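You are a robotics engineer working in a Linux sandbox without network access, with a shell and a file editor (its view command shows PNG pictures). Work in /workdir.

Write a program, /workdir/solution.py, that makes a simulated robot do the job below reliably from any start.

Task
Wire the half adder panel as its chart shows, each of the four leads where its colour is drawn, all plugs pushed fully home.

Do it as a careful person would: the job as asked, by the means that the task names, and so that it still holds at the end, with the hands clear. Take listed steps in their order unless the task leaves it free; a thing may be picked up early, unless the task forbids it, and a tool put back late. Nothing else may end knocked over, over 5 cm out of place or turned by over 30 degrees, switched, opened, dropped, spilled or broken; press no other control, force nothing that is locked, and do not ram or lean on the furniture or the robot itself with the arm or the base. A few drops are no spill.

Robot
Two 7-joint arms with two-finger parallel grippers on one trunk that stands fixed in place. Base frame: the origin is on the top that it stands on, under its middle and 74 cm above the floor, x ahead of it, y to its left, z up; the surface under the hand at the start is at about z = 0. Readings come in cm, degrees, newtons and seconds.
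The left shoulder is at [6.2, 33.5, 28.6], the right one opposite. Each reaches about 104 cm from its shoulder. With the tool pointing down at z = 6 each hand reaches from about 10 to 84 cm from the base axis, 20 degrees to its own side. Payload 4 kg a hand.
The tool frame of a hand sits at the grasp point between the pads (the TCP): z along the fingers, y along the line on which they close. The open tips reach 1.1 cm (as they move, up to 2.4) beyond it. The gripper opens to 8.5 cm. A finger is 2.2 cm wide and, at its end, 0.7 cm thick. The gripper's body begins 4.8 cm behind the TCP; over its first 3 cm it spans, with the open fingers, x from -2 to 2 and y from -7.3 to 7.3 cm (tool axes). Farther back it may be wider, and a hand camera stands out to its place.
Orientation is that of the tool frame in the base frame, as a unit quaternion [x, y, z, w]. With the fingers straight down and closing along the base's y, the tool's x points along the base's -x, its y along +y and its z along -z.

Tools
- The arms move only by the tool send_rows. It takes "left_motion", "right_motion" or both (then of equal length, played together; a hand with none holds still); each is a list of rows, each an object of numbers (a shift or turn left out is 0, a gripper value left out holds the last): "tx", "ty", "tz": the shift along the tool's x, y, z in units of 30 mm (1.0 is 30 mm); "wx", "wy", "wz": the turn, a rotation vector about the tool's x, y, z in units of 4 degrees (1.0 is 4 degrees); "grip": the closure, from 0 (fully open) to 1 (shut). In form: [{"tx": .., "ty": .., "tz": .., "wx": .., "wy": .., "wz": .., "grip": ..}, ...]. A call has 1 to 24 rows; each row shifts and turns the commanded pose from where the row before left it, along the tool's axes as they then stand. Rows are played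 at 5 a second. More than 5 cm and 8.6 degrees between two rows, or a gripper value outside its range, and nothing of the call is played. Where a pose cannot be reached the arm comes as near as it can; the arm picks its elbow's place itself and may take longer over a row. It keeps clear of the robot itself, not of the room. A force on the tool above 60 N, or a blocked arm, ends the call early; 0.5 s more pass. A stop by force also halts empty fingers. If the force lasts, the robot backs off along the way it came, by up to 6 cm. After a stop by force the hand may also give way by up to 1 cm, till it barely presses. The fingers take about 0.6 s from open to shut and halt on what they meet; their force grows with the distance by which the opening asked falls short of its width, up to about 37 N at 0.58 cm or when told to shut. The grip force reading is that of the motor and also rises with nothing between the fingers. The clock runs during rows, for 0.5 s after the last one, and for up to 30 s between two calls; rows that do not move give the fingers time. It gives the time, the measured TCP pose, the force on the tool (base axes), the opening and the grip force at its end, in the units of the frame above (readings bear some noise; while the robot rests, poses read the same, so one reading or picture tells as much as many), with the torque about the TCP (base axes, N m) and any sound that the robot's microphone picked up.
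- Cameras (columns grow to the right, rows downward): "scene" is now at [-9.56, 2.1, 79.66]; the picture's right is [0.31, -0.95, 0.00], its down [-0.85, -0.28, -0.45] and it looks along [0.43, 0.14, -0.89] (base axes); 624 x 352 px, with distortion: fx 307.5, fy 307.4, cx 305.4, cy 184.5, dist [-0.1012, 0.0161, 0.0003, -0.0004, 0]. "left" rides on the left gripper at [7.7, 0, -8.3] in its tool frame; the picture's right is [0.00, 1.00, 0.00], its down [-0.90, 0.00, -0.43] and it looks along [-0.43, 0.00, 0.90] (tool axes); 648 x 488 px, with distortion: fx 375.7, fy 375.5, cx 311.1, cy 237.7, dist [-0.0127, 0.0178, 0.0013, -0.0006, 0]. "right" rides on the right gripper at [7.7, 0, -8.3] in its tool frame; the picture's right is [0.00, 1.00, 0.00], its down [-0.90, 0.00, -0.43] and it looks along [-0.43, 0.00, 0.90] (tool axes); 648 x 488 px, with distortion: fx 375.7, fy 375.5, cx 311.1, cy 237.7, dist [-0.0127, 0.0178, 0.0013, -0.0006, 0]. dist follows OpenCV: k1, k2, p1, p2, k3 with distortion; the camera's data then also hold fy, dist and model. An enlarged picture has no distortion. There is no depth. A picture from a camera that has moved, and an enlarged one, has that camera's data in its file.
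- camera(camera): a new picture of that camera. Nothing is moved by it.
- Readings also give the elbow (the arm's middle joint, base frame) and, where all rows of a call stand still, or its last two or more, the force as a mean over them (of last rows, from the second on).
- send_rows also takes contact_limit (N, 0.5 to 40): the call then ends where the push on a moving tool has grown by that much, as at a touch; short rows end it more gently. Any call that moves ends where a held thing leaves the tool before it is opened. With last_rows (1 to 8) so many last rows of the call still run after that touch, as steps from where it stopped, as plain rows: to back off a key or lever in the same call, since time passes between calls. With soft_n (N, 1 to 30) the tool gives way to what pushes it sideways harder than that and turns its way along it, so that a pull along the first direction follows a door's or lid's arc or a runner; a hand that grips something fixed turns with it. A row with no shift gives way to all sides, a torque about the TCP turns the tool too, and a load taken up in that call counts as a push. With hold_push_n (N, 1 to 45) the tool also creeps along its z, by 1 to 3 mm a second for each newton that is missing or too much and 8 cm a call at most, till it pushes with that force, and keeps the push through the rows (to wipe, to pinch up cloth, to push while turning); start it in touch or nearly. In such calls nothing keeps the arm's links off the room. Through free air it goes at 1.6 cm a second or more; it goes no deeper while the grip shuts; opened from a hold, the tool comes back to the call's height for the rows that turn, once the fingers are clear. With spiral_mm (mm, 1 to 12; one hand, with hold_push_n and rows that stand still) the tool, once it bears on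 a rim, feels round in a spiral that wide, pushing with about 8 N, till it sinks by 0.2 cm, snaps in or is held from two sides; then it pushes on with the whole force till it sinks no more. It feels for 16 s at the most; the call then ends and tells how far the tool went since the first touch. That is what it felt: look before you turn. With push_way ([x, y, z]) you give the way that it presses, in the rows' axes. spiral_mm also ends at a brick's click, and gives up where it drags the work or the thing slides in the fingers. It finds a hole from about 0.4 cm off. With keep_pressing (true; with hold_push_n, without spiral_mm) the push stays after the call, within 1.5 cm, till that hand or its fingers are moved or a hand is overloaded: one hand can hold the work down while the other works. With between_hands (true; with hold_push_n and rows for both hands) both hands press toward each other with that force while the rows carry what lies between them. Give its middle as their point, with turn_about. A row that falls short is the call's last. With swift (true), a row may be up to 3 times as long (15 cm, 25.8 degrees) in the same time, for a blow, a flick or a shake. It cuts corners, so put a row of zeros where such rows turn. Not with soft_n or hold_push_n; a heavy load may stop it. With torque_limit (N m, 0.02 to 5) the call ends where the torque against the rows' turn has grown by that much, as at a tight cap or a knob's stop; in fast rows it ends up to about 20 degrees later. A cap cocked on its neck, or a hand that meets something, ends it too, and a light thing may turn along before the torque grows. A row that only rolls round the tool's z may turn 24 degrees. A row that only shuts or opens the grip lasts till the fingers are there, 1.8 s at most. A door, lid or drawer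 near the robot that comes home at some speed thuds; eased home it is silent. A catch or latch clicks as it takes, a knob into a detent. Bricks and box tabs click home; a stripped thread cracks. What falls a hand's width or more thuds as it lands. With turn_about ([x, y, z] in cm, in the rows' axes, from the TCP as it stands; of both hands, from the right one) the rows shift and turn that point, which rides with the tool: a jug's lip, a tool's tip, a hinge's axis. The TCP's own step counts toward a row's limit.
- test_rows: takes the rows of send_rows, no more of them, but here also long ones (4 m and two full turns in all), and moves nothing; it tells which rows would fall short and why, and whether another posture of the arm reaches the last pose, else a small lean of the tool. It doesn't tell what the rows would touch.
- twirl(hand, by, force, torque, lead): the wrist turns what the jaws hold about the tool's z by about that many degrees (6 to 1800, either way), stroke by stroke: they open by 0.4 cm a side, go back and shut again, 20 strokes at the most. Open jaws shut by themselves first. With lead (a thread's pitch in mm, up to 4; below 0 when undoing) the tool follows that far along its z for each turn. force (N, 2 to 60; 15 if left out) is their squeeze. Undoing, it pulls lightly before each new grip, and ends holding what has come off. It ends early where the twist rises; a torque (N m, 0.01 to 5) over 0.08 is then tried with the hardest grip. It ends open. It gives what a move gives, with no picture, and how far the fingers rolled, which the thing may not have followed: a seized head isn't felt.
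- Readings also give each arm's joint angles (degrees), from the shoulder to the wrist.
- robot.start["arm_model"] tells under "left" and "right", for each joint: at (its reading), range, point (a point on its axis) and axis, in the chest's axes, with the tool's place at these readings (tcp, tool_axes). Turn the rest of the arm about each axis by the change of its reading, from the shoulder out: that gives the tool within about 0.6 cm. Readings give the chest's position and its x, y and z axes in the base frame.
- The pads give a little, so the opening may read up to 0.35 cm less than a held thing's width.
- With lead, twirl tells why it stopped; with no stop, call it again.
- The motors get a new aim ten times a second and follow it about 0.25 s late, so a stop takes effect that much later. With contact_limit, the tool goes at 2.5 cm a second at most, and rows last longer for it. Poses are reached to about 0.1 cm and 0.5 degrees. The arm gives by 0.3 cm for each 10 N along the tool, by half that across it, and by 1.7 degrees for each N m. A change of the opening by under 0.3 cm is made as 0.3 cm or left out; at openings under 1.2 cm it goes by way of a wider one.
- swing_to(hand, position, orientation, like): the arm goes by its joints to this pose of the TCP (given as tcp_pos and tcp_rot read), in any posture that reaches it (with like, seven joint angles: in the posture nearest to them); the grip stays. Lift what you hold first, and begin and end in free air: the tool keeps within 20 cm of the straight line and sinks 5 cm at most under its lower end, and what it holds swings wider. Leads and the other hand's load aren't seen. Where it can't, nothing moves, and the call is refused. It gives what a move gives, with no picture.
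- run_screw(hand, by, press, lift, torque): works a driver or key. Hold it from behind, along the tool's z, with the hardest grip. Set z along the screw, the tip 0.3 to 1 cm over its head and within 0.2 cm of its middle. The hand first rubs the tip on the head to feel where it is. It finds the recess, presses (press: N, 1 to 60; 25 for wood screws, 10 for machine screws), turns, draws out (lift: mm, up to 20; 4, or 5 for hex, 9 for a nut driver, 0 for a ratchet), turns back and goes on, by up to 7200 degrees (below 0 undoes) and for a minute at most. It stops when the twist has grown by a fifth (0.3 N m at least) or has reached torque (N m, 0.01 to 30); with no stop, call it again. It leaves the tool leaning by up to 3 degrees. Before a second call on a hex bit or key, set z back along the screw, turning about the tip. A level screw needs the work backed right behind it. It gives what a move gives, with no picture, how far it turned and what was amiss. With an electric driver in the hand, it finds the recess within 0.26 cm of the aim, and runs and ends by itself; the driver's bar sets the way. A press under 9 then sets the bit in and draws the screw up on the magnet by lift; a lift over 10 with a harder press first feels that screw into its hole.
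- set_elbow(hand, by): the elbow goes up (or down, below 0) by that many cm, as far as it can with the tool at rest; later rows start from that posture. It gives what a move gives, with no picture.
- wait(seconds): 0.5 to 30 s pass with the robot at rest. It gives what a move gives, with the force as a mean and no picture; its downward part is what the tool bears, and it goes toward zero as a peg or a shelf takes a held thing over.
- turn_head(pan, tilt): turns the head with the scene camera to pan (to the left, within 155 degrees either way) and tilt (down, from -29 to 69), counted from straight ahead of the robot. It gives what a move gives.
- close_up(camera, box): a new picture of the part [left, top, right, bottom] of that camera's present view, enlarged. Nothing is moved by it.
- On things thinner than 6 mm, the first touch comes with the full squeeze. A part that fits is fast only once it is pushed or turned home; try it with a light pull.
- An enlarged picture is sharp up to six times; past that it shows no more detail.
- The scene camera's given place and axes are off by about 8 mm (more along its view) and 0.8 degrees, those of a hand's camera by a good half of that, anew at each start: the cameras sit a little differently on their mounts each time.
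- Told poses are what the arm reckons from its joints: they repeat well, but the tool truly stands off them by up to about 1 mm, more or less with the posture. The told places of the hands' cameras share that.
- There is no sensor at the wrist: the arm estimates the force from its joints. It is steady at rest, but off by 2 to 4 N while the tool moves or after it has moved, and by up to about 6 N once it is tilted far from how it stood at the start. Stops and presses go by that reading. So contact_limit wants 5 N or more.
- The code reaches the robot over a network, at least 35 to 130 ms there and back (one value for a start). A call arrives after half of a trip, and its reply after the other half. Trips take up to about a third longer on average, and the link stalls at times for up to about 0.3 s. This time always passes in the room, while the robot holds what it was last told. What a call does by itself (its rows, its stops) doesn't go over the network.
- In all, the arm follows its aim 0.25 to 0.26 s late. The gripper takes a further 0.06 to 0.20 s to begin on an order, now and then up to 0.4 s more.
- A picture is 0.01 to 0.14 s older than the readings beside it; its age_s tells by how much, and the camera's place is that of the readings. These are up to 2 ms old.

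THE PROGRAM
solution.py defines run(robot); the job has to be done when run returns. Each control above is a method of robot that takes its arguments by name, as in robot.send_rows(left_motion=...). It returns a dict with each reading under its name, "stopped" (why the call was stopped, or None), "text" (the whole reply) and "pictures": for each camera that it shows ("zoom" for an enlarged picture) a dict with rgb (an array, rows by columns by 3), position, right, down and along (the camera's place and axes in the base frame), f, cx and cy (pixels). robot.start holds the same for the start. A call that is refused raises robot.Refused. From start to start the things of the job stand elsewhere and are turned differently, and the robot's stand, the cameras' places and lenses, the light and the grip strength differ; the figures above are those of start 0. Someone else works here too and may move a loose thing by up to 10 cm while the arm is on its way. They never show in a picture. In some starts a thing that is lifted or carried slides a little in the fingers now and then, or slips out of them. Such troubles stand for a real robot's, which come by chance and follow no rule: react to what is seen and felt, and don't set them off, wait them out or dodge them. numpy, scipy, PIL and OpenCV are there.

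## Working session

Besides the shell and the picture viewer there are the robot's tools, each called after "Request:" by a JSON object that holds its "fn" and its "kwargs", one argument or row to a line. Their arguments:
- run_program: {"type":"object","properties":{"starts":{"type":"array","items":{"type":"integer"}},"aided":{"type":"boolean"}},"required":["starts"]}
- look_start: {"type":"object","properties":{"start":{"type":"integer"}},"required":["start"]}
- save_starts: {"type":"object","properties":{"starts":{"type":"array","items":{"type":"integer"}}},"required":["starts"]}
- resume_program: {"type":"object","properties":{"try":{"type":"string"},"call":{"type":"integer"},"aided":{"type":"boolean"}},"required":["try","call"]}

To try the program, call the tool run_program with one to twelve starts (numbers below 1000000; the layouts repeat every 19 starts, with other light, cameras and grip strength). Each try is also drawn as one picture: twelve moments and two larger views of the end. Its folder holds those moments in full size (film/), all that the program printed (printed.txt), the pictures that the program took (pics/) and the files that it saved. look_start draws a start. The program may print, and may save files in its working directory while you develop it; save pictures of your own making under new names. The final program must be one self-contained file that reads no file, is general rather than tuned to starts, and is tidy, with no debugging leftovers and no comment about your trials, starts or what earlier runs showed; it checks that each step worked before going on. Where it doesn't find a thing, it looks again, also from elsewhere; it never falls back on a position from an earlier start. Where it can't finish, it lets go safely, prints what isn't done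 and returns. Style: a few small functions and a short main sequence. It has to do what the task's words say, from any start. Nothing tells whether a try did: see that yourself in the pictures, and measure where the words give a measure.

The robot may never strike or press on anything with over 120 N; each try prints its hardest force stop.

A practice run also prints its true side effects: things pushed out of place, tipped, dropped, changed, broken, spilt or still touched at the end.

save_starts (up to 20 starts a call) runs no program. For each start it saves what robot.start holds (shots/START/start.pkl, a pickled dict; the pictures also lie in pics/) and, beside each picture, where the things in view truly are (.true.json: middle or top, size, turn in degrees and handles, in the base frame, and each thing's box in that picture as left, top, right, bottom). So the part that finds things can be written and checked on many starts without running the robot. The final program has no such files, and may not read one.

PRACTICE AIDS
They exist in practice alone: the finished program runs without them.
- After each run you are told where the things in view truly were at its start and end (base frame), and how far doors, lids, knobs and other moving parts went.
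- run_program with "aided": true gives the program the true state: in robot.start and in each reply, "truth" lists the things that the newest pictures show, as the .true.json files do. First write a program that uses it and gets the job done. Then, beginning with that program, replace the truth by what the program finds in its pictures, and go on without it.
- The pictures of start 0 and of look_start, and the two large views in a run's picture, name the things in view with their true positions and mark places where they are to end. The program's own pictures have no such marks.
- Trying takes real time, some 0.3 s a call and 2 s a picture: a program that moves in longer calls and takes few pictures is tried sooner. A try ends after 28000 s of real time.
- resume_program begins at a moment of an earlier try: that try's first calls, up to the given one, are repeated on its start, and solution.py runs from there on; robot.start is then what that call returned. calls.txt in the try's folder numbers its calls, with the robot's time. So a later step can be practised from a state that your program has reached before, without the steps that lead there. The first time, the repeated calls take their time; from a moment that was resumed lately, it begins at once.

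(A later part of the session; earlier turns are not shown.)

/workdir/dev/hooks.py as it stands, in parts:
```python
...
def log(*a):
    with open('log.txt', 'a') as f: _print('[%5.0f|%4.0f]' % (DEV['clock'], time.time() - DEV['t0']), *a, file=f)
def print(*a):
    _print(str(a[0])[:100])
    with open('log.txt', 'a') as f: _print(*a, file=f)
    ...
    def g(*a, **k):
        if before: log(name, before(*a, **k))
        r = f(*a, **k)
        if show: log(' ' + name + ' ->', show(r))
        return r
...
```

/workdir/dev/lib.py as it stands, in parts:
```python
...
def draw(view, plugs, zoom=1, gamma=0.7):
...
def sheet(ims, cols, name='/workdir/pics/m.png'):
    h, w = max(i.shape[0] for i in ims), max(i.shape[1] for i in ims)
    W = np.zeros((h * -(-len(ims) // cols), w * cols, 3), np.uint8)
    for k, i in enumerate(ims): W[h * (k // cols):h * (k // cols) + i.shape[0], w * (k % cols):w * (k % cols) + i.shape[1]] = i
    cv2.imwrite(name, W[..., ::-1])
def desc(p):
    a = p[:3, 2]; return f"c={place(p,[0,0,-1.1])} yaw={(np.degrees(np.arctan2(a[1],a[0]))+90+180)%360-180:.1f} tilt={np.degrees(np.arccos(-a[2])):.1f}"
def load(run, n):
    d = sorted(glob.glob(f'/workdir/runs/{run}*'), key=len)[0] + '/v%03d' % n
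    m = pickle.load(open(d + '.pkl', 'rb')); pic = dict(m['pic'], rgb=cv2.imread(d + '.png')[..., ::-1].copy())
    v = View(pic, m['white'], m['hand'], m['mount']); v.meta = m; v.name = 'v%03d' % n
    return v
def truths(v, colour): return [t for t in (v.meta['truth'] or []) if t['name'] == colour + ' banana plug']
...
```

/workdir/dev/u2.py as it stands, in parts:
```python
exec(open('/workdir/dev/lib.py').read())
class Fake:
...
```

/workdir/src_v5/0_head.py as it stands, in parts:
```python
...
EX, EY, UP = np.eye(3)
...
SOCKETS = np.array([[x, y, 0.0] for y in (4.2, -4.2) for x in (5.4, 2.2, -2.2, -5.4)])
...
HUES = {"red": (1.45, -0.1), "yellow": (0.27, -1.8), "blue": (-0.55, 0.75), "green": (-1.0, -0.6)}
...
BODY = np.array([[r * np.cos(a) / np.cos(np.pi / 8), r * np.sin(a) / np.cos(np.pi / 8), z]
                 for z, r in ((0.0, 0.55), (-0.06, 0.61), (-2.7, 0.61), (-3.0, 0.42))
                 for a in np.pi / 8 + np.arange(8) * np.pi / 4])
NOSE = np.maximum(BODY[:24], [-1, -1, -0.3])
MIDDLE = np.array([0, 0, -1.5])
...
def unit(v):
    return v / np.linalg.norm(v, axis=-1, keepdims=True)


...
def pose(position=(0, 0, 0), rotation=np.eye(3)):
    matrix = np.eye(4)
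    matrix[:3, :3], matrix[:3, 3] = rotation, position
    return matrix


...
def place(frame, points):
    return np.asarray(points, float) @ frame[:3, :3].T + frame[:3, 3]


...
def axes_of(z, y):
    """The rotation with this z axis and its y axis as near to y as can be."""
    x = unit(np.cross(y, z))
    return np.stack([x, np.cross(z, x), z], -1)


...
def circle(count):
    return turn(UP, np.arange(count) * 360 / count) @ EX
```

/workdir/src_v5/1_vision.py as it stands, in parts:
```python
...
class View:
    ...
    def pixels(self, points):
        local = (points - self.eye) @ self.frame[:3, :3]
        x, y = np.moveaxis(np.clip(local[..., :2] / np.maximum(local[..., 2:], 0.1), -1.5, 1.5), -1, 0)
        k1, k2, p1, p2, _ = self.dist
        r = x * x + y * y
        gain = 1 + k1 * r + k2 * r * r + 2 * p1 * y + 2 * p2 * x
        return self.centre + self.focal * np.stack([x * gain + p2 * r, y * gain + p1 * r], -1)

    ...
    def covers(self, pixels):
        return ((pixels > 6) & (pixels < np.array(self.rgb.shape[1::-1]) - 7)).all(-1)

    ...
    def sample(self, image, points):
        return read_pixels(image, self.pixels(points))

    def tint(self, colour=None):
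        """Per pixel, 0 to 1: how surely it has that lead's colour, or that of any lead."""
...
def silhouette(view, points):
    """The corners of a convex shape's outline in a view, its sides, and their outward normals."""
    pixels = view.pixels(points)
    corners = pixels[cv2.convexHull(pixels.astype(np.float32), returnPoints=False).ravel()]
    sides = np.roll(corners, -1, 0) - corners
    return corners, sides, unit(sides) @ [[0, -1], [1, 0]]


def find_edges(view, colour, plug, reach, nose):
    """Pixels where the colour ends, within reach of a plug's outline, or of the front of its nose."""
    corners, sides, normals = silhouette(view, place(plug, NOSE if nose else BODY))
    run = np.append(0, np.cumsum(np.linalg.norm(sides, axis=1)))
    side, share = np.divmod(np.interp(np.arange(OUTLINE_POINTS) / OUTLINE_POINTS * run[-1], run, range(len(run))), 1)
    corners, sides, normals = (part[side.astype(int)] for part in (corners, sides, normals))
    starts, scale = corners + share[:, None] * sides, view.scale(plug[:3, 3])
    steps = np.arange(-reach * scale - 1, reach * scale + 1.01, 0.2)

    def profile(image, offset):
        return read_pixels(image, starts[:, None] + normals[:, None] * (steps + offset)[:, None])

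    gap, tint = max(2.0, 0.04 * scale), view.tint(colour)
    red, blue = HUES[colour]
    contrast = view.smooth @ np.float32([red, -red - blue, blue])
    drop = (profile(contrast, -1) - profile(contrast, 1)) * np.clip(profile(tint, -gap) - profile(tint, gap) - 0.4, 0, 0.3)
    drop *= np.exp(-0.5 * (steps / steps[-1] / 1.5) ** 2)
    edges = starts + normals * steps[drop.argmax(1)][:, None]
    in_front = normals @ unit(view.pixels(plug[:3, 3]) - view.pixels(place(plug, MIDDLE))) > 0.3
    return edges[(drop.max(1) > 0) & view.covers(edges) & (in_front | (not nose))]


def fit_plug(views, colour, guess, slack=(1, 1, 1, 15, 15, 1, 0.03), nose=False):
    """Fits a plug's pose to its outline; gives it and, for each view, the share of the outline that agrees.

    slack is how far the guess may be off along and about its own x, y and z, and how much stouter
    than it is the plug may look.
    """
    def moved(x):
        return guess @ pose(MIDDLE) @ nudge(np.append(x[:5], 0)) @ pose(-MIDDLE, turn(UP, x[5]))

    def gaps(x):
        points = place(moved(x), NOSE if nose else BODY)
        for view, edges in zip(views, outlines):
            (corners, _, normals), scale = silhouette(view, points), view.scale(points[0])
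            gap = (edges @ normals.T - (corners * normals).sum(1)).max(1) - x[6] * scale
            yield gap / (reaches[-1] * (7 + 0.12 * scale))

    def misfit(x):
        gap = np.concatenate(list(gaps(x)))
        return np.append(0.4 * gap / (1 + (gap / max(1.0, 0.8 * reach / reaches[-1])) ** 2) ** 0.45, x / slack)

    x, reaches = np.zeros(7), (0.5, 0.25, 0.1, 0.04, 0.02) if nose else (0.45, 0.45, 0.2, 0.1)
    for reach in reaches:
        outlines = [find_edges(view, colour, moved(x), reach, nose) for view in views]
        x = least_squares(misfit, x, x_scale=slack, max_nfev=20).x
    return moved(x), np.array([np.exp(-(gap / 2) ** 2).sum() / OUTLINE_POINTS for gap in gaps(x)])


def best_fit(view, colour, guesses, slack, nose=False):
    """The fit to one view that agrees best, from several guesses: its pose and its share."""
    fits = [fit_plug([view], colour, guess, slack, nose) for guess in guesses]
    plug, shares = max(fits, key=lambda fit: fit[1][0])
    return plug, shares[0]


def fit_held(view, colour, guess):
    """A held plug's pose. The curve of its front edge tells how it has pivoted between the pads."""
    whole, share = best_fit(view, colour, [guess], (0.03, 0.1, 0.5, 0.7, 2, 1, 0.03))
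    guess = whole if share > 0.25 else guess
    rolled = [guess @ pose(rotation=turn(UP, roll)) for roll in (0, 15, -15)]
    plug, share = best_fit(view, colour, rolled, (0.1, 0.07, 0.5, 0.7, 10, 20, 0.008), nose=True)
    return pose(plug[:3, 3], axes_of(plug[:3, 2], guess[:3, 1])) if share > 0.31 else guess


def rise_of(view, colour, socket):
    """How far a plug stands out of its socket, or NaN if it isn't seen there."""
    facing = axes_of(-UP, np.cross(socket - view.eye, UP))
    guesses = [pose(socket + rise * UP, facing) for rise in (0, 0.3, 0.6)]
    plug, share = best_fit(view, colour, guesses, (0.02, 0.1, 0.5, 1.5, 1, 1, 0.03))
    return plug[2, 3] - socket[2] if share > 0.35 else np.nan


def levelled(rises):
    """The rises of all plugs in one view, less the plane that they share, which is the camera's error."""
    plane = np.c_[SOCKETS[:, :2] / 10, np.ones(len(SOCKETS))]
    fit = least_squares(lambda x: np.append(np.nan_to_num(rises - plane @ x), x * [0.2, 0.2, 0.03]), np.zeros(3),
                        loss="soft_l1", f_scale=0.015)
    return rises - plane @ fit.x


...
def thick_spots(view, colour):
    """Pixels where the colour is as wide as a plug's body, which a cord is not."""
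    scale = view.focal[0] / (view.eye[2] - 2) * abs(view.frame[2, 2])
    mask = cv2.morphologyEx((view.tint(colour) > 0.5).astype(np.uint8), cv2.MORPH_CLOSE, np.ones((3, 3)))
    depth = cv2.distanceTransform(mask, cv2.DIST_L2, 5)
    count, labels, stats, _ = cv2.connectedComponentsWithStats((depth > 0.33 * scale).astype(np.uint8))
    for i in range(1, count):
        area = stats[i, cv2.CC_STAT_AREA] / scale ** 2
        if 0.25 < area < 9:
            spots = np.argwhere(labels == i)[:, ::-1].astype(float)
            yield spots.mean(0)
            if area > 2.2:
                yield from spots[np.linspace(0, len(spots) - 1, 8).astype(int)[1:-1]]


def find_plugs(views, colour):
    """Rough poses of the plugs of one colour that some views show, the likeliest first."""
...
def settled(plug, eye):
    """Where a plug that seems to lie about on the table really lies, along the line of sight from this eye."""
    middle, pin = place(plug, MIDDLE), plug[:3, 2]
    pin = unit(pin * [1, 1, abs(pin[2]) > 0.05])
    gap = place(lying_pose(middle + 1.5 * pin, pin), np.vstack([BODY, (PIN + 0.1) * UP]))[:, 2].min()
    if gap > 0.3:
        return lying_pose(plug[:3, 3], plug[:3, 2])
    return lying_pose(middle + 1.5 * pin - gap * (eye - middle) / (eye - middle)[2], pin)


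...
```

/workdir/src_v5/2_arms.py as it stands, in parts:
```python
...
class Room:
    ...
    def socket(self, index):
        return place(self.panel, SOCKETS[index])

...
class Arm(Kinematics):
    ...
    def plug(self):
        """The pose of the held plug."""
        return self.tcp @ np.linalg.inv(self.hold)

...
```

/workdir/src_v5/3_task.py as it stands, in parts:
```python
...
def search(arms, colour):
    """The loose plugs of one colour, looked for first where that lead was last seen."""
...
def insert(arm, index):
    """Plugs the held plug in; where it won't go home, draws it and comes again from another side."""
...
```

```bash
cd /workdir; cat > dev/k20.py <<'EOF'
import sys,re; sys.path.insert(0,'dev')
import lib
from lib import *
W='red yellow blue green red blue yellow green'.split()
def close_cases(runs):
    for d in runs:
        for l in open(d+'/log.txt'):
            m=re.search(r'rise (\S+) \((\S+)\) v(\d+)',l)
            if m and m.group(2)!='nan':
                v=load(d.split('/')[-1],int(m.group(3))); t=place(v.hand,[0,0,2.])
                i=int(np.argmin([np.linalg.norm((place(v.meta['panel'],s)-t)[:2]) for s in SOCKETS]))
                yield d[-7:],v,i,float(m.group(1)),float(m.group(2))
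if __name__=='__main__':
    E=[]
    for d,v,i,old,true in close_cases(sorted(glob.glob('runs/019_start*'))):
        r=rise_of(v,W[i],place(v.meta['panel'],SOCKETS[i])); E.append((r,old,true))
        if not abs(r-true)<0.09 or not abs(old-true)<0.09: print(d,v.name,W[i],'new %.2f old %.2f true %.1f'%(r,old,true))
    E=np.array(E); Z=E[E[:,2]==0]; print(len(Z),np.nanpercentile(Z[:,:2],[2,10,50,90,98],axis=0).T)
EOF
python dev/k20.py; python - <<'EOF'
s=open('/workdir/src/1_vision.py').read()
a="""    drop *= np.exp(-0.5 * (steps / steps[-1] / 1.5) ** 2)
"""
b="""    # An edge against another lead may be that lead's, lying in front.
    drop *= np.exp(-0.5 * (steps / steps[-1] / 1.5) ** 2) * (profile(view.tint() - tint, 2 * gap) < 0.5)
"""
assert a in s; open('/workdir/src/1_vision.py','w').write(s.replace(a,b))
EOF
python dev/k20.py
```

```text
_start1 v052 red new nan old nan true 0.4
start10 v076 yellow new 0.32 old 0.31 true 0.2
start10 v089 yellow new 0.33 old 0.33 true 0.2
start10 v091 yellow new 0.31 old 0.31 true 0.2
start12 v027 red new 0.69 old 0.68 true 0.6
start12 v069 red new 0.74 old 0.72 true 0.6
start12 v071 red new 0.32 old 0.29 true 0.2
start12 v169 yellow new 0.08 old 0.10 true 0.0
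start12 v241 yellow new 0.31 old 0.31 true 0.0
start12 v242 yellow new 0.38 old 0.38 true 0.0
start12 v275 yellow new 0.30 old 0.33 true 0.2
start12 v276 yellow new 0.26 old 0.30 true 0.2
_start4 v196 blue new 0.09 old 0.09 true 0.0
_start7 v042 red new 0.40 old 0.39 true 0.3
_start7 v043 red new 0.38 old 0.38 true 0.2
_start7 v049 red new 0.11 old 0.10 true 0.0
_start7 v050 red new 0.14 old 0.14 true 0.0
_start7 v051 red new 0.13 old 0.13 true 0.0
_start7 v331 green new 0.17 old 0.17 true 0.0
_start7 v336 blue new nan old nan true 0.0
_start8 v179 green new 0.56 old 0.58 true 0.7
_start9 v149 green new 0.10 old 0.10 true 0.0
_start9 v150 green new 0.11 old 0.11 true 0.0
117 [[-0.06 -0.05  0.    0.08  0.16]
 [-0.04 -0.03 -0.    0.08  0.16]]
_start1 v052 red new nan old nan true 0.4
start10 v076 yellow new 0.30 old 0.31 true 0.2
start10 v089 yellow new 0.33 old 0.33 true 0.2
start10 v091 yellow new 0.31 old 0.31 true 0.2
start12 v027 red new 0.69 old 0.68 true 0.6
start12 v069 red new 0.74 old 0.72 true 0.6
start12 v071 red new 0.32 old 0.29 true 0.2
start12 v169 yellow new 0.08 old 0.10 true 0.0
start12 v241 yellow new 0.34 old 0.31 true 0.0
start12 v242 yellow new 0.08 old 0.38 true 0.0
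start12 v275 yellow new 0.34 old 0.33 true 0.2
start12 v276 yellow new 0.30 old 0.30 true 0.2
start12 v311 yellow new 0.30 old 0.25 true 0.2
start12 v338 yellow new 0.21 old 0.05 true 0.0
_start4 v082 blue new 0.26 old 0.06 true 0.0
_start4 v196 blue new 0.09 old 0.09 true 0.0
_start7 v042 red new 0.41 old 0.39 true 0.3
_start7 v043 red new 0.07 old 0.38 true 0.2
_start7 v049 red new 0.11 old 0.10 true 0.0
_start7 v050 red new 0.14 old 0.14 true 0.0
_start7 v051 red new 0.13 old 0.13 true 0.0
_start7 v331 green new 0.16 old 0.17 true 0.0
_start7 v336 blue new nan old nan true 0.0
_start8 v179 green new 0.56 old 0.58 true 0.7
_start9 v149 green new nan old 0.10 true 0.0
_start9 v150 green new nan old 0.11 true 0.0
117 [[-0.06 -0.05 -0.    0.08  0.19]
 [-0.04 -0.03 -0.    0.08  0.16]]
```

```bash
cd /workdir; cat > dev/k21.py <<'EOF'
from k20 import *
L=[(12,241,6),(12,242,6),(12,338,6),(4,82,5),(7,43,0),(7,49,0),(7,331,3),(7,336,2),(9,149,7),(4,196,2),(10,76,1),(3,27,4)]
ims=[]
for s,n,i in L:
    v=load('019_start%d'%s,n); sock=place(v.meta['panel'],SOCKETS[i]); facing=axes_of(-UP, np.cross(sock - v.eye, UP))
    p,sh=best_fit(v,W[i],[pose(sock + r * UP, facing) for r in (0, 0.3, 0.6)],(0.02, 0.1, 0.5, 1.5, 1, 1, 0.03))
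    im=draw(v,[p],1.5,0.55)
    for e in find_edges(v,W[i],p,0.1,False): cv2.circle(im,tuple(((e+0.5)*1.5-0.5).astype(int)),2,(255,255,255),-1)
    c=(v.pixels(sock+1.5*UP)*1.5).astype(int); im=im[max(c[1]-260,0):c[1]+260,max(c[0]-170,0):c[0]+170].copy()
    cv2.putText(im,'%d/%d %.2f %.2f'%(s,n,p[2,3]-sock[2],sh),(3,15),0,0.6,(255,0,255),2); ims.append(im)
sheet(ims,6)
EOF
python dev/k21.py
```

```text
(no output)
```

View /workdir/pics/m.png

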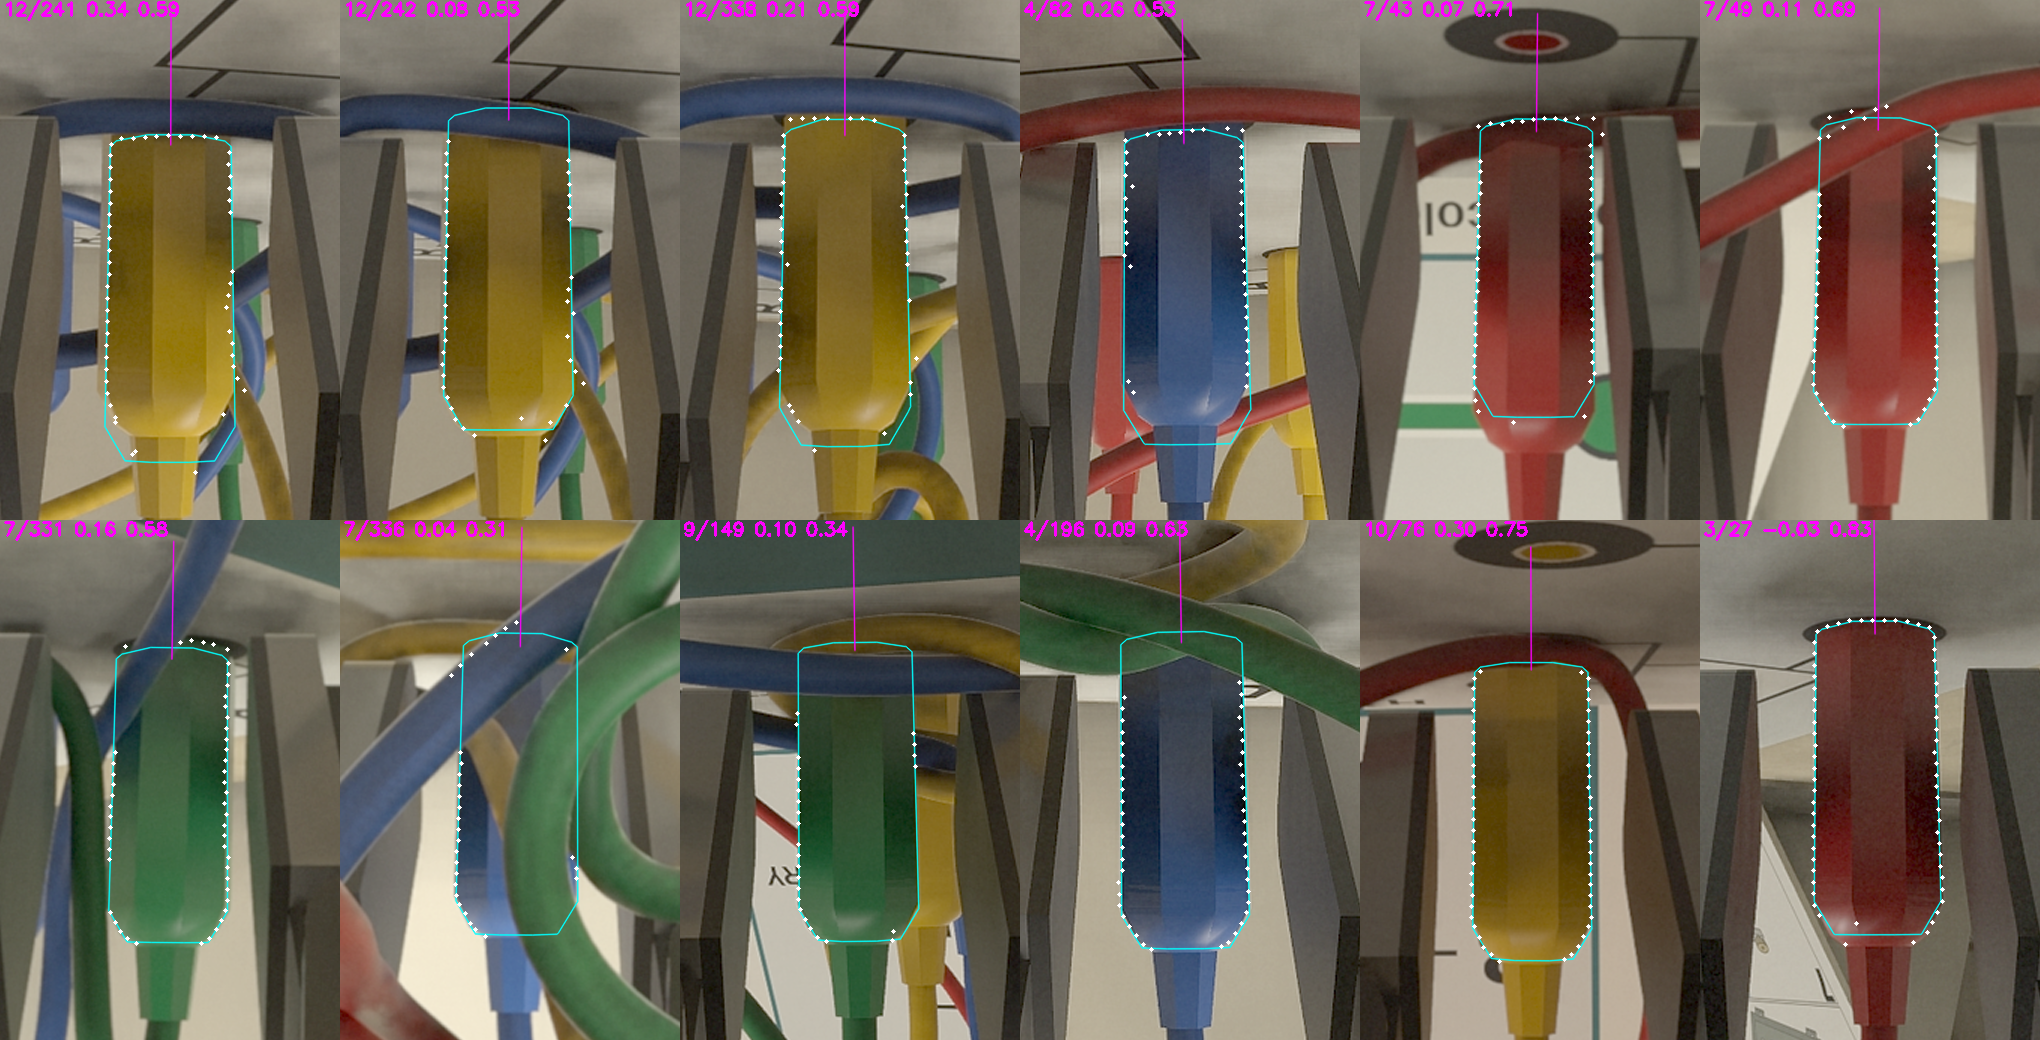

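```bash
cd /workdir; cat > dev/k22.py <<'EOF'
from k20 import *
zs=np.arange(-2.3,-3.45,-0.05); P=[]
for d,v,i,old,true in close_cases(sorted(glob.glob('runs/019_start*'))):
    if true!=0 or abs(old)>0.04: continue
    sock=place(v.meta['panel'],SOCKETS[i]); facing=axes_of(-UP, np.cross(sock - v.eye, UP))
    p,sh=best_fit(v,W[i],[pose(sock, facing)],(0.02, 0.1, 0.5, 1.5, 1, 1, 0.03))
    if sh<0.75: continue
    p[2,3]=sock[2]
    ys=np.linspace(-0.8,0.8,161); red,blue=HUES[W[i]]; con=v.smooth @ np.float32([red, -red - blue, blue])
    row=[]
    for z in zs:
        pts=place(p,np.c_[np.zeros_like(ys),ys,np.full_like(ys,z)]); t=v.sample(v.tint(W[i]),pts); g=np.gradient(v.sample(con,pts))
        a=np.argmax(g[:75]*(np.roll(t,-4)-np.roll(t,4))[:75].clip(0,0.5)); b=86+np.argmin(g[86:]*(np.roll(t,4)-np.roll(t,-4))[86:].clip(0,0.5))
        row.append((ys[b]-ys[a])/2)
    P.append(row+[v.eye[2]])
P=np.array(P); np.set_printoptions(precision=3)
print(len(P),'eye z',np.percentile(P[:,-1],[10,50,90]))
for z,c in zip(zs,P.T): print('%.2f'%z,np.percentile(c,[20,50,80]))
EOF
python dev/k22.py
```

```text
43 eye z [6.009 6.58  7.16 ]
-2.30 [0.617 0.62  0.625]
-2.35 [0.615 0.62  0.625]
-2.40 [0.617 0.62  0.625]
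-2.45 [0.617 0.625 0.628]
-2.50 [0.617 0.62  0.63 ]
-2.55 [0.62  0.625 0.63 ]
-2.60 [0.62  0.625 0.63 ]
-2.65 [0.62 0.62 0.63]
-2.70 [0.6   0.61  0.625]
-2.75 [0.575 0.59  0.61 ]
-2.80 [0.55  0.565 0.585]
-2.85 [0.525 0.54  0.558]
-2.90 [0.497 0.515 0.533]
-2.95 [0.462 0.49  0.51 ]
-3.00 [0.4   0.455 0.485]
-3.05 [0.335 0.39  0.435]
-3.10 [0.31  0.325 0.363]
-3.15 [0.3   0.305 0.315]
-3.20 [0.295 0.305 0.31 ]
-3.25 [0.29  0.295 0.3  ]
-3.30 [0.285 0.29  0.295]
-3.35 [0.28  0.285 0.29 ]
-3.40 [0.275 0.28  0.285]
-3.45 [0.27  0.275 0.28 ]
```

```bash
cd /workdir; cat > dev/ed.py <<'EOF'
def sub(f, a, b):
    s = open(f).read(); assert s.count(a) == 1, (f, a, s.count(a)); open(f, 'w').write(s.replace(a, b))
def between(f, a, b, new):
    s = open(f).read(); i, j = s.index(a), s.index(b); assert i < j; open(f, 'w').write(s[:i] + new + s[j:])
H, V, A, T = ['/workdir/src/' + n for n in ('0_head.py', '1_vision.py', '2_arms.py', '3_task.py')]
D = '/workdir/dev/hooks.py'
EOF
python - <<'EOF'
import sys; sys.path.insert(0,'/workdir/dev')
from ed import *
sub(H,"(-2.7, 0.61), (-3.0, 0.42))","(-2.67, 0.61), (-3.02, 0.44), (-3.1, 0.3))")
sub(H,"NOSE = np.maximum(BODY[:24], [-1, -1, -0.3])","NOSE, TAIL = np.maximum(BODY[:24], [-1, -1, -0.3]), np.minimum(BODY[8:], [1, 1, -2.3])")
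sub(V,'''def find_edges(view, colour, plug, reach, nose):
    """Pixels where the colour ends, within reach of a plug's outline, or of the front of its nose."""
    corners, sides, normals = silhouette(view, place(plug, NOSE if nose else BODY))''','''def find_edges(view, colour, plug, reach, part):
    """Pixels where the colour ends, within reach of the outline of a plug's body, nose or tail."""
    corners, sides, normals = silhouette(view, place(plug, part))''')
sub(V,'''    # An edge against another lead may be that lead's, lying in front.
    drop *= np.exp(-0.5 * (steps / steps[-1] / 1.5) ** 2) * (profile(view.tint() - tint, 2 * gap) < 0.5)
''','''    drop *= np.exp(-0.5 * (steps / steps[-1] / 1.5) ** 2)
''')
sub(V,"return edges[(drop.max(1) > 0) & view.covers(edges) & (in_front | (not nose))]","return edges[(drop.max(1) > 0) & view.covers(edges) & np.where(in_front, part is not TAIL, part is not NOSE)]")
sub(V,"0.03), nose=False):","0.03), part=BODY):")
sub(V,"points = place(moved(x), NOSE if nose else BODY)","points = place(moved(x), part)")
sub(V,"(0.5, 0.25, 0.1, 0.04, 0.02) if nose else","(0.5, 0.25, 0.1, 0.04, 0.02) if part is NOSE else")
sub(V,"moved(x), reach, nose)","moved(x), reach, part)")
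sub(V,"guesses, slack, nose=False):","guesses, slack, part=BODY):")
sub(V,"guess, slack, nose) for","guess, slack, part) for")
sub(V,"0.008), nose=True)","0.008), NOSE)")
EOF
cat > dev/k23.py <<'EOF'
from k20 import *
def both(view,colour,socket):
    facing = axes_of(-UP, np.cross(socket - view.eye, UP))
    guesses = [pose(socket + rise * UP, facing) for rise in (0, 0.3, 0.6)]
    out=[]
    for part,sl in ((BODY,(0.02, 0.1, 0.5, 1.5, 1, 1, 0.03)),(TAIL,(0.02, 0.15, 0.5, 1, 0.5, 1, 0.03))):
        p,s=best_fit(view, colour, guesses, sl,part); out+=[p[2,3]-socket[2],s]
    return out
if __name__=='__main__':
    E=[]
    for d,v,i,old,true in close_cases(sorted(glob.glob('runs/019_start*'))):
        r=both(v,W[i],place(v.meta['panel'],SOCKETS[i])); E.append(r+[true])
        if not abs(r[0]-true)<0.08 or not abs(r[2]-true)<0.08: print(d,v.name,W[i],np.array(r),true)
    E=np.array(E); Z=E[E[:,-1]==0]; print(len(Z),'\n',np.nanpercentile(Z[:,:4],[2,10,50,90,98],axis=0).T)
EOF
python dev/k23.py
```

```text
_start1 v052 red [ 0.09  0.16 -0.07  0.02] 0.4
start10 v076 yellow [0.32 0.81 0.24 0.5 ] 0.2
start12 v027 red [0.69 0.89 0.69 0.51] 0.6
start12 v041 red [0.07 0.89 0.08 0.51] 0.0
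start12 v069 red [0.73 0.8  0.72 0.51] 0.6
start12 v071 red [0.31 0.78 0.3  0.51] 0.2
start12 v213 green [0.2  0.57 0.02 0.51] 0.0
start12 v260 yellow [0.28 0.56 0.17 0.49] 0.2
start12 v275 yellow [0.3  0.74 0.27 0.38] 0.2
_start7 v043 red [0.34 0.76 0.33 0.5 ] 0.2
_start7 v050 red [0.09 0.71 0.1  0.51] 0.0
_start7 v168 green [0.27 0.81 0.29 0.51] 0.2
_start7 v331 green [0.12 0.6  0.11 0.39] 0.0
_start7 v332 green [0.06 0.48 0.35 0.23] 0.0
_start8 v179 green [0.56 0.71 0.58 0.37] 0.7
_start9 v129 yellow [0.02 0.59 0.2  0.23] 0.0
_start9 v227 red [-0.09  0.66 -0.09  0.35] 0.0
117 
 [[-0.06 -0.05  0.    0.06  0.09]
 [ 0.51  0.6   0.81  0.91  0.91]
 [-0.05 -0.03  0.01  0.06  0.1 ]
 [ 0.33  0.4   0.51  0.52  0.52]]
```

```bash
cd /workdir; cat > dev/k24.py <<'EOF'
from k23 import *
import warnings; warnings.simplefilter('ignore')
for d in sorted(glob.glob('runs/019_start*')):
    for l in open(d+'/log.txt'):
        m=re.search(r'rises v(\d+)',l)
        if not m: continue
        V=[load(d.split('/')[-1],int(m.group(1))-j) for j in range(3)]
        R=np.array([[both(v,W[i],place(v.meta['panel'],SOCKETS[i])) for i in range(8)] for v in V])
        T=np.array([min((t for t in truths(V[0],W[i])),key=lambda t:np.linalg.norm(t['centre']-place(V[0].meta['panel'],SOCKETS[i])))['centre'][2]-4.5 for i in range(8)])
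        B=np.array([levelled(np.where(r[:,1]>0.35,r[:,0],np.nan)) for r in R]); Tl=np.array([levelled(np.where(r[:,3]>0.3,r[:,2],np.nan)) for r in R])
        print(d[-7:],m.group(1),'body',np.nanmedian(B,0),'tail',np.nanmedian(Tl,0),{i:round(t,1) for i,t in enumerate(T) if abs(t)>0.01},'sd %.3f %.3f'%(np.nanmedian(np.nanstd(B,0)),np.nanmedian(np.nanstd(Tl,0))),flush=True)
EOF
python dev/k24.py | sed 's/np.float64//g'
```

```text
_start1 174 body [  nan -0.    0.    0.    0.11 -0.03 -0.02  0.01] tail [  nan  0.   -0.01 -0.    0.06 -0.09 -0.01  0.02] {0: (-0.4), 4: (0.1)} sd 0.038 0.016
_start1 238 body [-0.07  0.05  0.03 -0.02  0.08 -0.04 -0.02  0.01] tail [-0.01 -0.02 -0.08  0.02  0.08 -0.01 -0.   -0.  ] {2: (0.1), 4: (0.2)} sd 0.016 0.018
_start1 242 body [-0.    0.    0.36 -0.01 -0.   -0.   -0.    0.  ] tail [ 0.   -0.01  0.07 -0.02 -0.01  0.01  0.   -0.01] {2: (0.1)} sd 0.005 0.018
_start1 246 body [-0.01 -0.01  0.01 -0.    0.    0.   -0.01  0.  ] tail [ 0.   -0.01  0.03  0.    0.    0.01 -0.02 -0.  ] {} sd 0.005 0.015
start10 221 body [ 0.03 -0.   -0.01 -0.03 -0.   -0.02 -0.    0.03] tail [-0.23  0.01  0.16 -0.01  0.01 -0.01 -0.   -0.  ] {} sd 0.010 0.017
start11 155 body [ 0.    0.   -0.01 -0.01  0.   -0.    0.    0.01] tail [-0.21 -0.16  0.04 -0.   -0.01  0.02 -0.   -0.05] {} sd 0.005 0.028
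start12 216 body [ 0.3  -0.01  0.    0.   -0.01  0.01  0.1  -0.04] tail [ 0.28 -0.03  0.03 -0.01 -0.   -0.01  0.05 -0.02] {0: (-0.5)} sd 0.018 0.019
start12 341 body [ 0.01 -0.01 -0.01  0.02 -0.01  0.02  0.01 -0.02] tail [ 0.    0.    0.   -0.08 -0.01  0.05  0.01 -0.01] {3: (0.1)} sd 0.005 0.019
start14 208 body [-0.01 -0.   -0.    0.02  0.02 -0.01  0.01 -0.02] tail [-0.   -0.03  0.02  0.01  0.05 -0.03  0.01 -0.02] {} sd 0.005 0.022
start16 157 body [ 0.   -0.   -0.01  0.01  0.01 -0.02  0.01 -0.  ] tail [-0.   -0.03  0.01  0.    0.01 -0.04  0.01 -0.01] {} sd 0.005 0.023
_start3 141 body [ 0.01  0.02 -0.03 -0.02 -0.01 -0.05  0.02  0.03] tail [ 0.02  0.03 -0.03 -0.02 -0.01 -0.07  0.07  0.02] {} sd 0.004 0.015
_start4 177 body [-0.    0.     nan -0.   -0.01  0.03 -0.01  0.  ] tail [-0.   -0.     nan -0.01 -0.02  0.01  0.   -0.  ] {} sd 0.007 0.027
_start4 200 body [-0.02  0.    0.04 -0.   -0.    0.03  0.   -0.02] tail [-0.03 -0.    0.08 -0.   -0.    0.04 -0.01 -0.04] {} sd 0.007 0.020
_start5 154 body [ 0.    0.01 -0.   -0.02 -0.03  0.01  0.    0.01] tail [-0.    0.    0.02 -0.03 -0.03 -0.01  0.01  0.01] {} sd 0.005 0.018
_start7 232 body [  nan -0.01  0.     nan  0.02 -0.03  0.   -0.  ] tail [  nan  0.01 -0.01   nan  0.01 -0.04  0.01  0.  ] {0: (-3.9), 4: (0.1)} sd 0.005 0.009
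_start7 330 body [-0.01  0.01  0.13  0.01  0.01  0.01 -0.01 -0.01] tail [-0.02 -0.03 -0.18  0.06  0.05  0.05 -0.01 -0.02] {3: (0.1)} sd 0.016 0.021
_start7 335 body [-0.01  0.01  0.24 -0.   -0.    0.02 -0.01 -0.  ] tail [-0.01 -0.02  0.01  0.01  0.1   0.07 -0.02 -0.01] {} sd 0.019 0.012
_start7 339 body [-0.01 -0.   -0.01  0.24  0.    0.03 -0.01 -0.  ] tail [-0.01 -0.04  0.01  0.01  0.01  0.02 -0.02 -0.01] {} sd 0.008 0.016
_start8 184 body [ 0.03 -0.01  0.   -0.01 -0.01 -0.    0.04 -0.  ] tail [ 0.01  0.02 -0.01 -0.01 -0.03 -0.    0.04 -0.  ] {} sd 0.010 0.009
_start8 188 body [ 0.03 -0.01 -0.02  0.01 -0.01  0.02 -0.07  0.02] tail [ 0.    0.02 -0.02 -0.   -0.02  0.03 -0.07  0.02] {} sd 0.010 0.011
_start9 168 body [  nan  0.01 -0.   -0.01 -0.   -0.01  0.    0.01] tail [  nan -0.    0.02 -0.01  0.   -0.    0.01 -0.  ] {} sd 0.006 0.007
_start9 211 body [ 0.01 -0.02 -0.01  0.01   nan  0.01 -0.   -0.01] tail [ 0.01 -0.02  0.02  0.01   nan  0.01   nan -0.01] {} sd 0.008 0.007
_start9 254 body [-0.01  0.    0.    0.01  0.02 -0.01  0.03 -0.03] tail [-0.   -0.01  0.01  0.    0.02 -0.41  0.18 -0.01] {} sd 0.009 0.030
```

```bash
cd /workdir; python - <<'EOF'
import sys; sys.path.insert(0,'/workdir/dev')
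from ed import *
sub(V,'''    mask = cv2.morphologyEx((view.tint(colour) > 0.5).astype(np.uint8), cv2.MORPH_CLOSE, np.ones((3, 3)))
    depth = cv2.distanceTransform(mask, cv2.DIST_L2, 5)
''','''    # The wide closing bridges another lead's cord that lies across the plug.
    own, any_lead = (cv2.morphologyEx((tint > 0.5).astype(np.uint8), cv2.MORPH_CLOSE, np.ones((2 * int(gap * scale) + 3,) * 2))
                     for tint, gap in ((view.tint(colour), 0.3), (view.tint(), 0.04)))
    depth = cv2.distanceTransform(own & any_lead, cv2.DIST_L2, 5)
''')
sub(V,"def rise_of(view, colour, socket):","def rise_of(view, colour, socket, part=BODY):")
sub(V,"guesses, (0.02, 0.1, 0.5, 1.5, 1, 1, 0.03))","guesses, (0.02, 0.1, 0.5, 1.5, 1, 1, 0.03), part)")
sub(V,"    if gap > 0.3:","    if gap > 0.6:")
EOF
cat > dev/k25.py <<'EOF'
import sys,re; sys.path.insert(0,'dev')
from lib import *
for run,n,col in [('019_start4',n,'yellow') for n in (98,101,106,109,114,117)]:
    V=[load(run,n+k) for k in range(3)]
    f=find_plugs(V,col); print(run,n,V[0].focal[0],[desc(p) for p in f], [(t['centre'],t['yaw']) for t in truths(V[0],col)])
    if V[0].focal[0]>400:
        for p in f: q,s=fit_plug(V,col,p); print('   ',desc(q),s)
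EOF
python dev/k25.py
```

```text
019_start4 98 375.7 ['c=[19.21 21.81 -0.4 ] yaw=-89.1 tilt=50.3'] [([34.7, 17.2, 4.5], -90.0), ([18.4, 21.8, 0.6], -91.0)]
019_start4 101 1302.2 ['c=[18.56 21.67  1.27] yaw=-94.2 tilt=98.3'] [([34.7, 17.2, 4.5], -90.0), ([18.4, 21.8, 0.6], -91.0)]
    c=[18.4  21.73  0.67] yaw=-90.6 tilt=90.6 [0.45 0.79 0.75]
019_start4 106 375.7 ['c=[19.34 21.72  0.28] yaw=-87.7 tilt=58.4', 'c=[34.49 17.24  4.28] yaw=-101.2 tilt=11.0'] [([34.7, 17.2, 4.5], -90.0), ([18.4, 21.8, 0.6], -91.0)]
019_start4 109 1305.5 ['c=[18.61 21.81  0.71] yaw=-95.1 tilt=91.8'] [([34.7, 17.2, 4.5], -90.0), ([18.4, 21.8, 0.6], -91.0)]
    c=[18.38 21.78  0.47] yaw=-91.2 tilt=86.5 [0.77 0.81 0.76]
019_start4 114 375.7 ['c=[19.34 21.7   0.49] yaw=-84.9 tilt=45.9'] [([34.7, 17.2, 4.5], -90.0), ([18.4, 21.8, 0.6], -91.0)]
019_start4 117 1308.4 ['c=[18.48 21.69  1.37] yaw=-94.9 tilt=90.3'] [([34.7, 17.2, 4.5], -90.0), ([18.4, 21.8, 0.6], -91.0)]
    c=[18.37 21.78  0.53] yaw=-90.4 tilt=91.5 [0.73 0.76 0.81]
```

```bash
cd /workdir; cat > dev/k26.py <<'EOF'
import sys,re; sys.path.insert(0,'dev')
from lib import *
rows=[]
for d in sorted(glob.glob('runs/019_start*')+glob.glob('runs/017_start*')):
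    held=None; last=None
    for l in list(open(d+'/log.txt'))+['plug_in']:
        m=re.search(r'held v(\d+) c=\[(.*?)\] yaw=\S+ tilt=(\S+) pitch (\S+)',l)
        if m and float(m.group(2).split()[2])<6.45: held=m
        m=re.search(r'rise (\S+) \((\S+)\) v',l)
        if m and held: last=float(m.group(2))
        if last is not None and ('draw_out' in l or 'release' in l):
            v=load(d.split('/')[-1],int(held.group(1))); h=v.hand; ahead=unit(h[:3,2]*[1,1,0]); p=np.radians(float(held.group(4))); pin=-UP*np.cos(p)+ahead*np.sin(p)
            g=pose(np.array(held.group(2).split(),float)+1.1*pin,axes_of(pin,h[:3,1]))
            pts=place(g,np.mgrid[0:1,-0.6:0.61:0.1,0.3:1.85:0.1].T.reshape(-1,3))
            rows.append((d[5:],v.name,(v.sample(v.tint(),pts)>0.5).mean(),last)); held=last=None
print(len(rows))
for r in rows:
    if r[2]>0.005 or r[3]>0.1: print('%s %s %.2f %.1f'%r)
EOF
python dev/k26.py
```

```text
181
017_start0 v026 0.03 0.0
017_start0 v067 0.26 0.0
017_start0 v124 0.14 0.0
017_start0 v164 0.07 0.0
017_start0 v179 0.13 0.0
017_start0 v194 0.23 0.0
017_start13 v035 0.03 0.0
017_start13 v050 0.08 0.0
017_start13 v071 0.21 0.0
017_start13 v198 0.20 0.2
017_start13 v205 0.24 0.0
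017_start15 v055 0.29 0.3
017_start15 v064 0.20 0.2
017_start15 v071 0.22 0.3
017_start15 v096 0.01 0.0
017_start15 v129 0.05 0.0
017_start15 v235 0.48 0.0
017_start18 v042 0.05 0.0
017_start18 v193 1.00 0.0
017_start2 v120 0.12 0.0
017_start2 v135 0.02 0.0
017_start6 v063 0.04 0.0
017_start6 v079 0.03 0.0
017_start6 v095 0.25 0.0
017_start6 v117 0.20 0.0
017_start6 v134 0.10 0.0
017_start6 v198 0.02 0.0
019_start1 v051 0.12 0.4
019_start1 v072 0.09 0.0
019_start1 v087 0.10 0.0
019_start1 v103 0.19 0.0
019_start1 v139 0.04 0.0
019_start1 v154 0.16 0.0
019_start1 v234 0.53 0.0
019_start10 v054 0.02 0.0
019_start10 v075 0.34 0.2
019_start10 v088 0.66 0.2
019_start10 v112 0.30 0.0
019_start10 v163 0.11 0.0
019_start10 v187 0.12 0.0
019_start10 v202 0.14 0.0
019_start10 v217 0.16 0.0
019_start11 v063 0.23 0.0
019_start11 v087 0.47 0.0
019_start11 v103 0.15 0.0
019_start11 v118 0.05 0.0
019_start11 v151 0.14 0.0
019_start12 v040 0.05 0.0
019_start12 v064 0.00 0.2
019_start12 v168 0.25 0.0
019_start12 v193 0.14 0.0
019_start12 v211 0.33 0.0
019_start12 v247 0.12 0.2
019_start12 v258 0.27 0.2
019_start12 v274 0.25 0.2
019_start12 v282 0.18 0.5
019_start12 v309 0.13 0.2
019_start12 v317 0.09 0.3
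019_start12 v337 0.15 0.0
019_start14 v095 0.39 0.2
019_start14 v107 0.10 0.5
019_start14 v142 0.06 0.2
019_start14 v172 0.04 0.0
019_start14 v204 0.09 0.0
019_start16 v153 0.08 0.0
019_start3 v062 0.19 0.0
019_start3 v077 0.17 0.0
019_start3 v092 0.12 0.0
019_start3 v107 0.11 0.0
019_start3 v122 0.15 0.0
019_start3 v137 0.20 0.0
019_start4 v065 0.21 0.0
019_start4 v139 0.19 0.0
019_start4 v155 0.30 0.0
019_start4 v195 0.26 0.0
019_start5 v026 0.05 0.0
019_start5 v042 0.28 0.0
019_start5 v057 0.23 0.0
019_start5 v072 0.13 0.0
019_start5 v087 0.15 0.0
019_start5 v120 0.03 0.0
019_start5 v135 0.13 0.0
019_start5 v150 0.28 0.0
019_start7 v041 0.31 0.2
019_start7 v048 0.03 0.0
019_start7 v098 0.11 0.0
019_start7 v128 0.34 0.2
019_start7 v137 0.01 0.0
019_start7 v152 0.02 0.0
019_start7 v167 0.07 0.2
019_start7 v174 0.12 0.2
019_start7 v200 0.14 0.0
019_start7 v325 0.16 0.1
019_start8 v041 0.44 0.0
019_start8 v062 0.24 0.0
019_start8 v178 0.21 0.0
019_start9 v113 0.71 0.0
019_start9 v128 0.16 0.0
019_start9 v147 0.57 0.0
019_start9 v164 0.17 0.0
019_start9 v179 0.19 0.2
019_start9 v186 0.23 0.3
```

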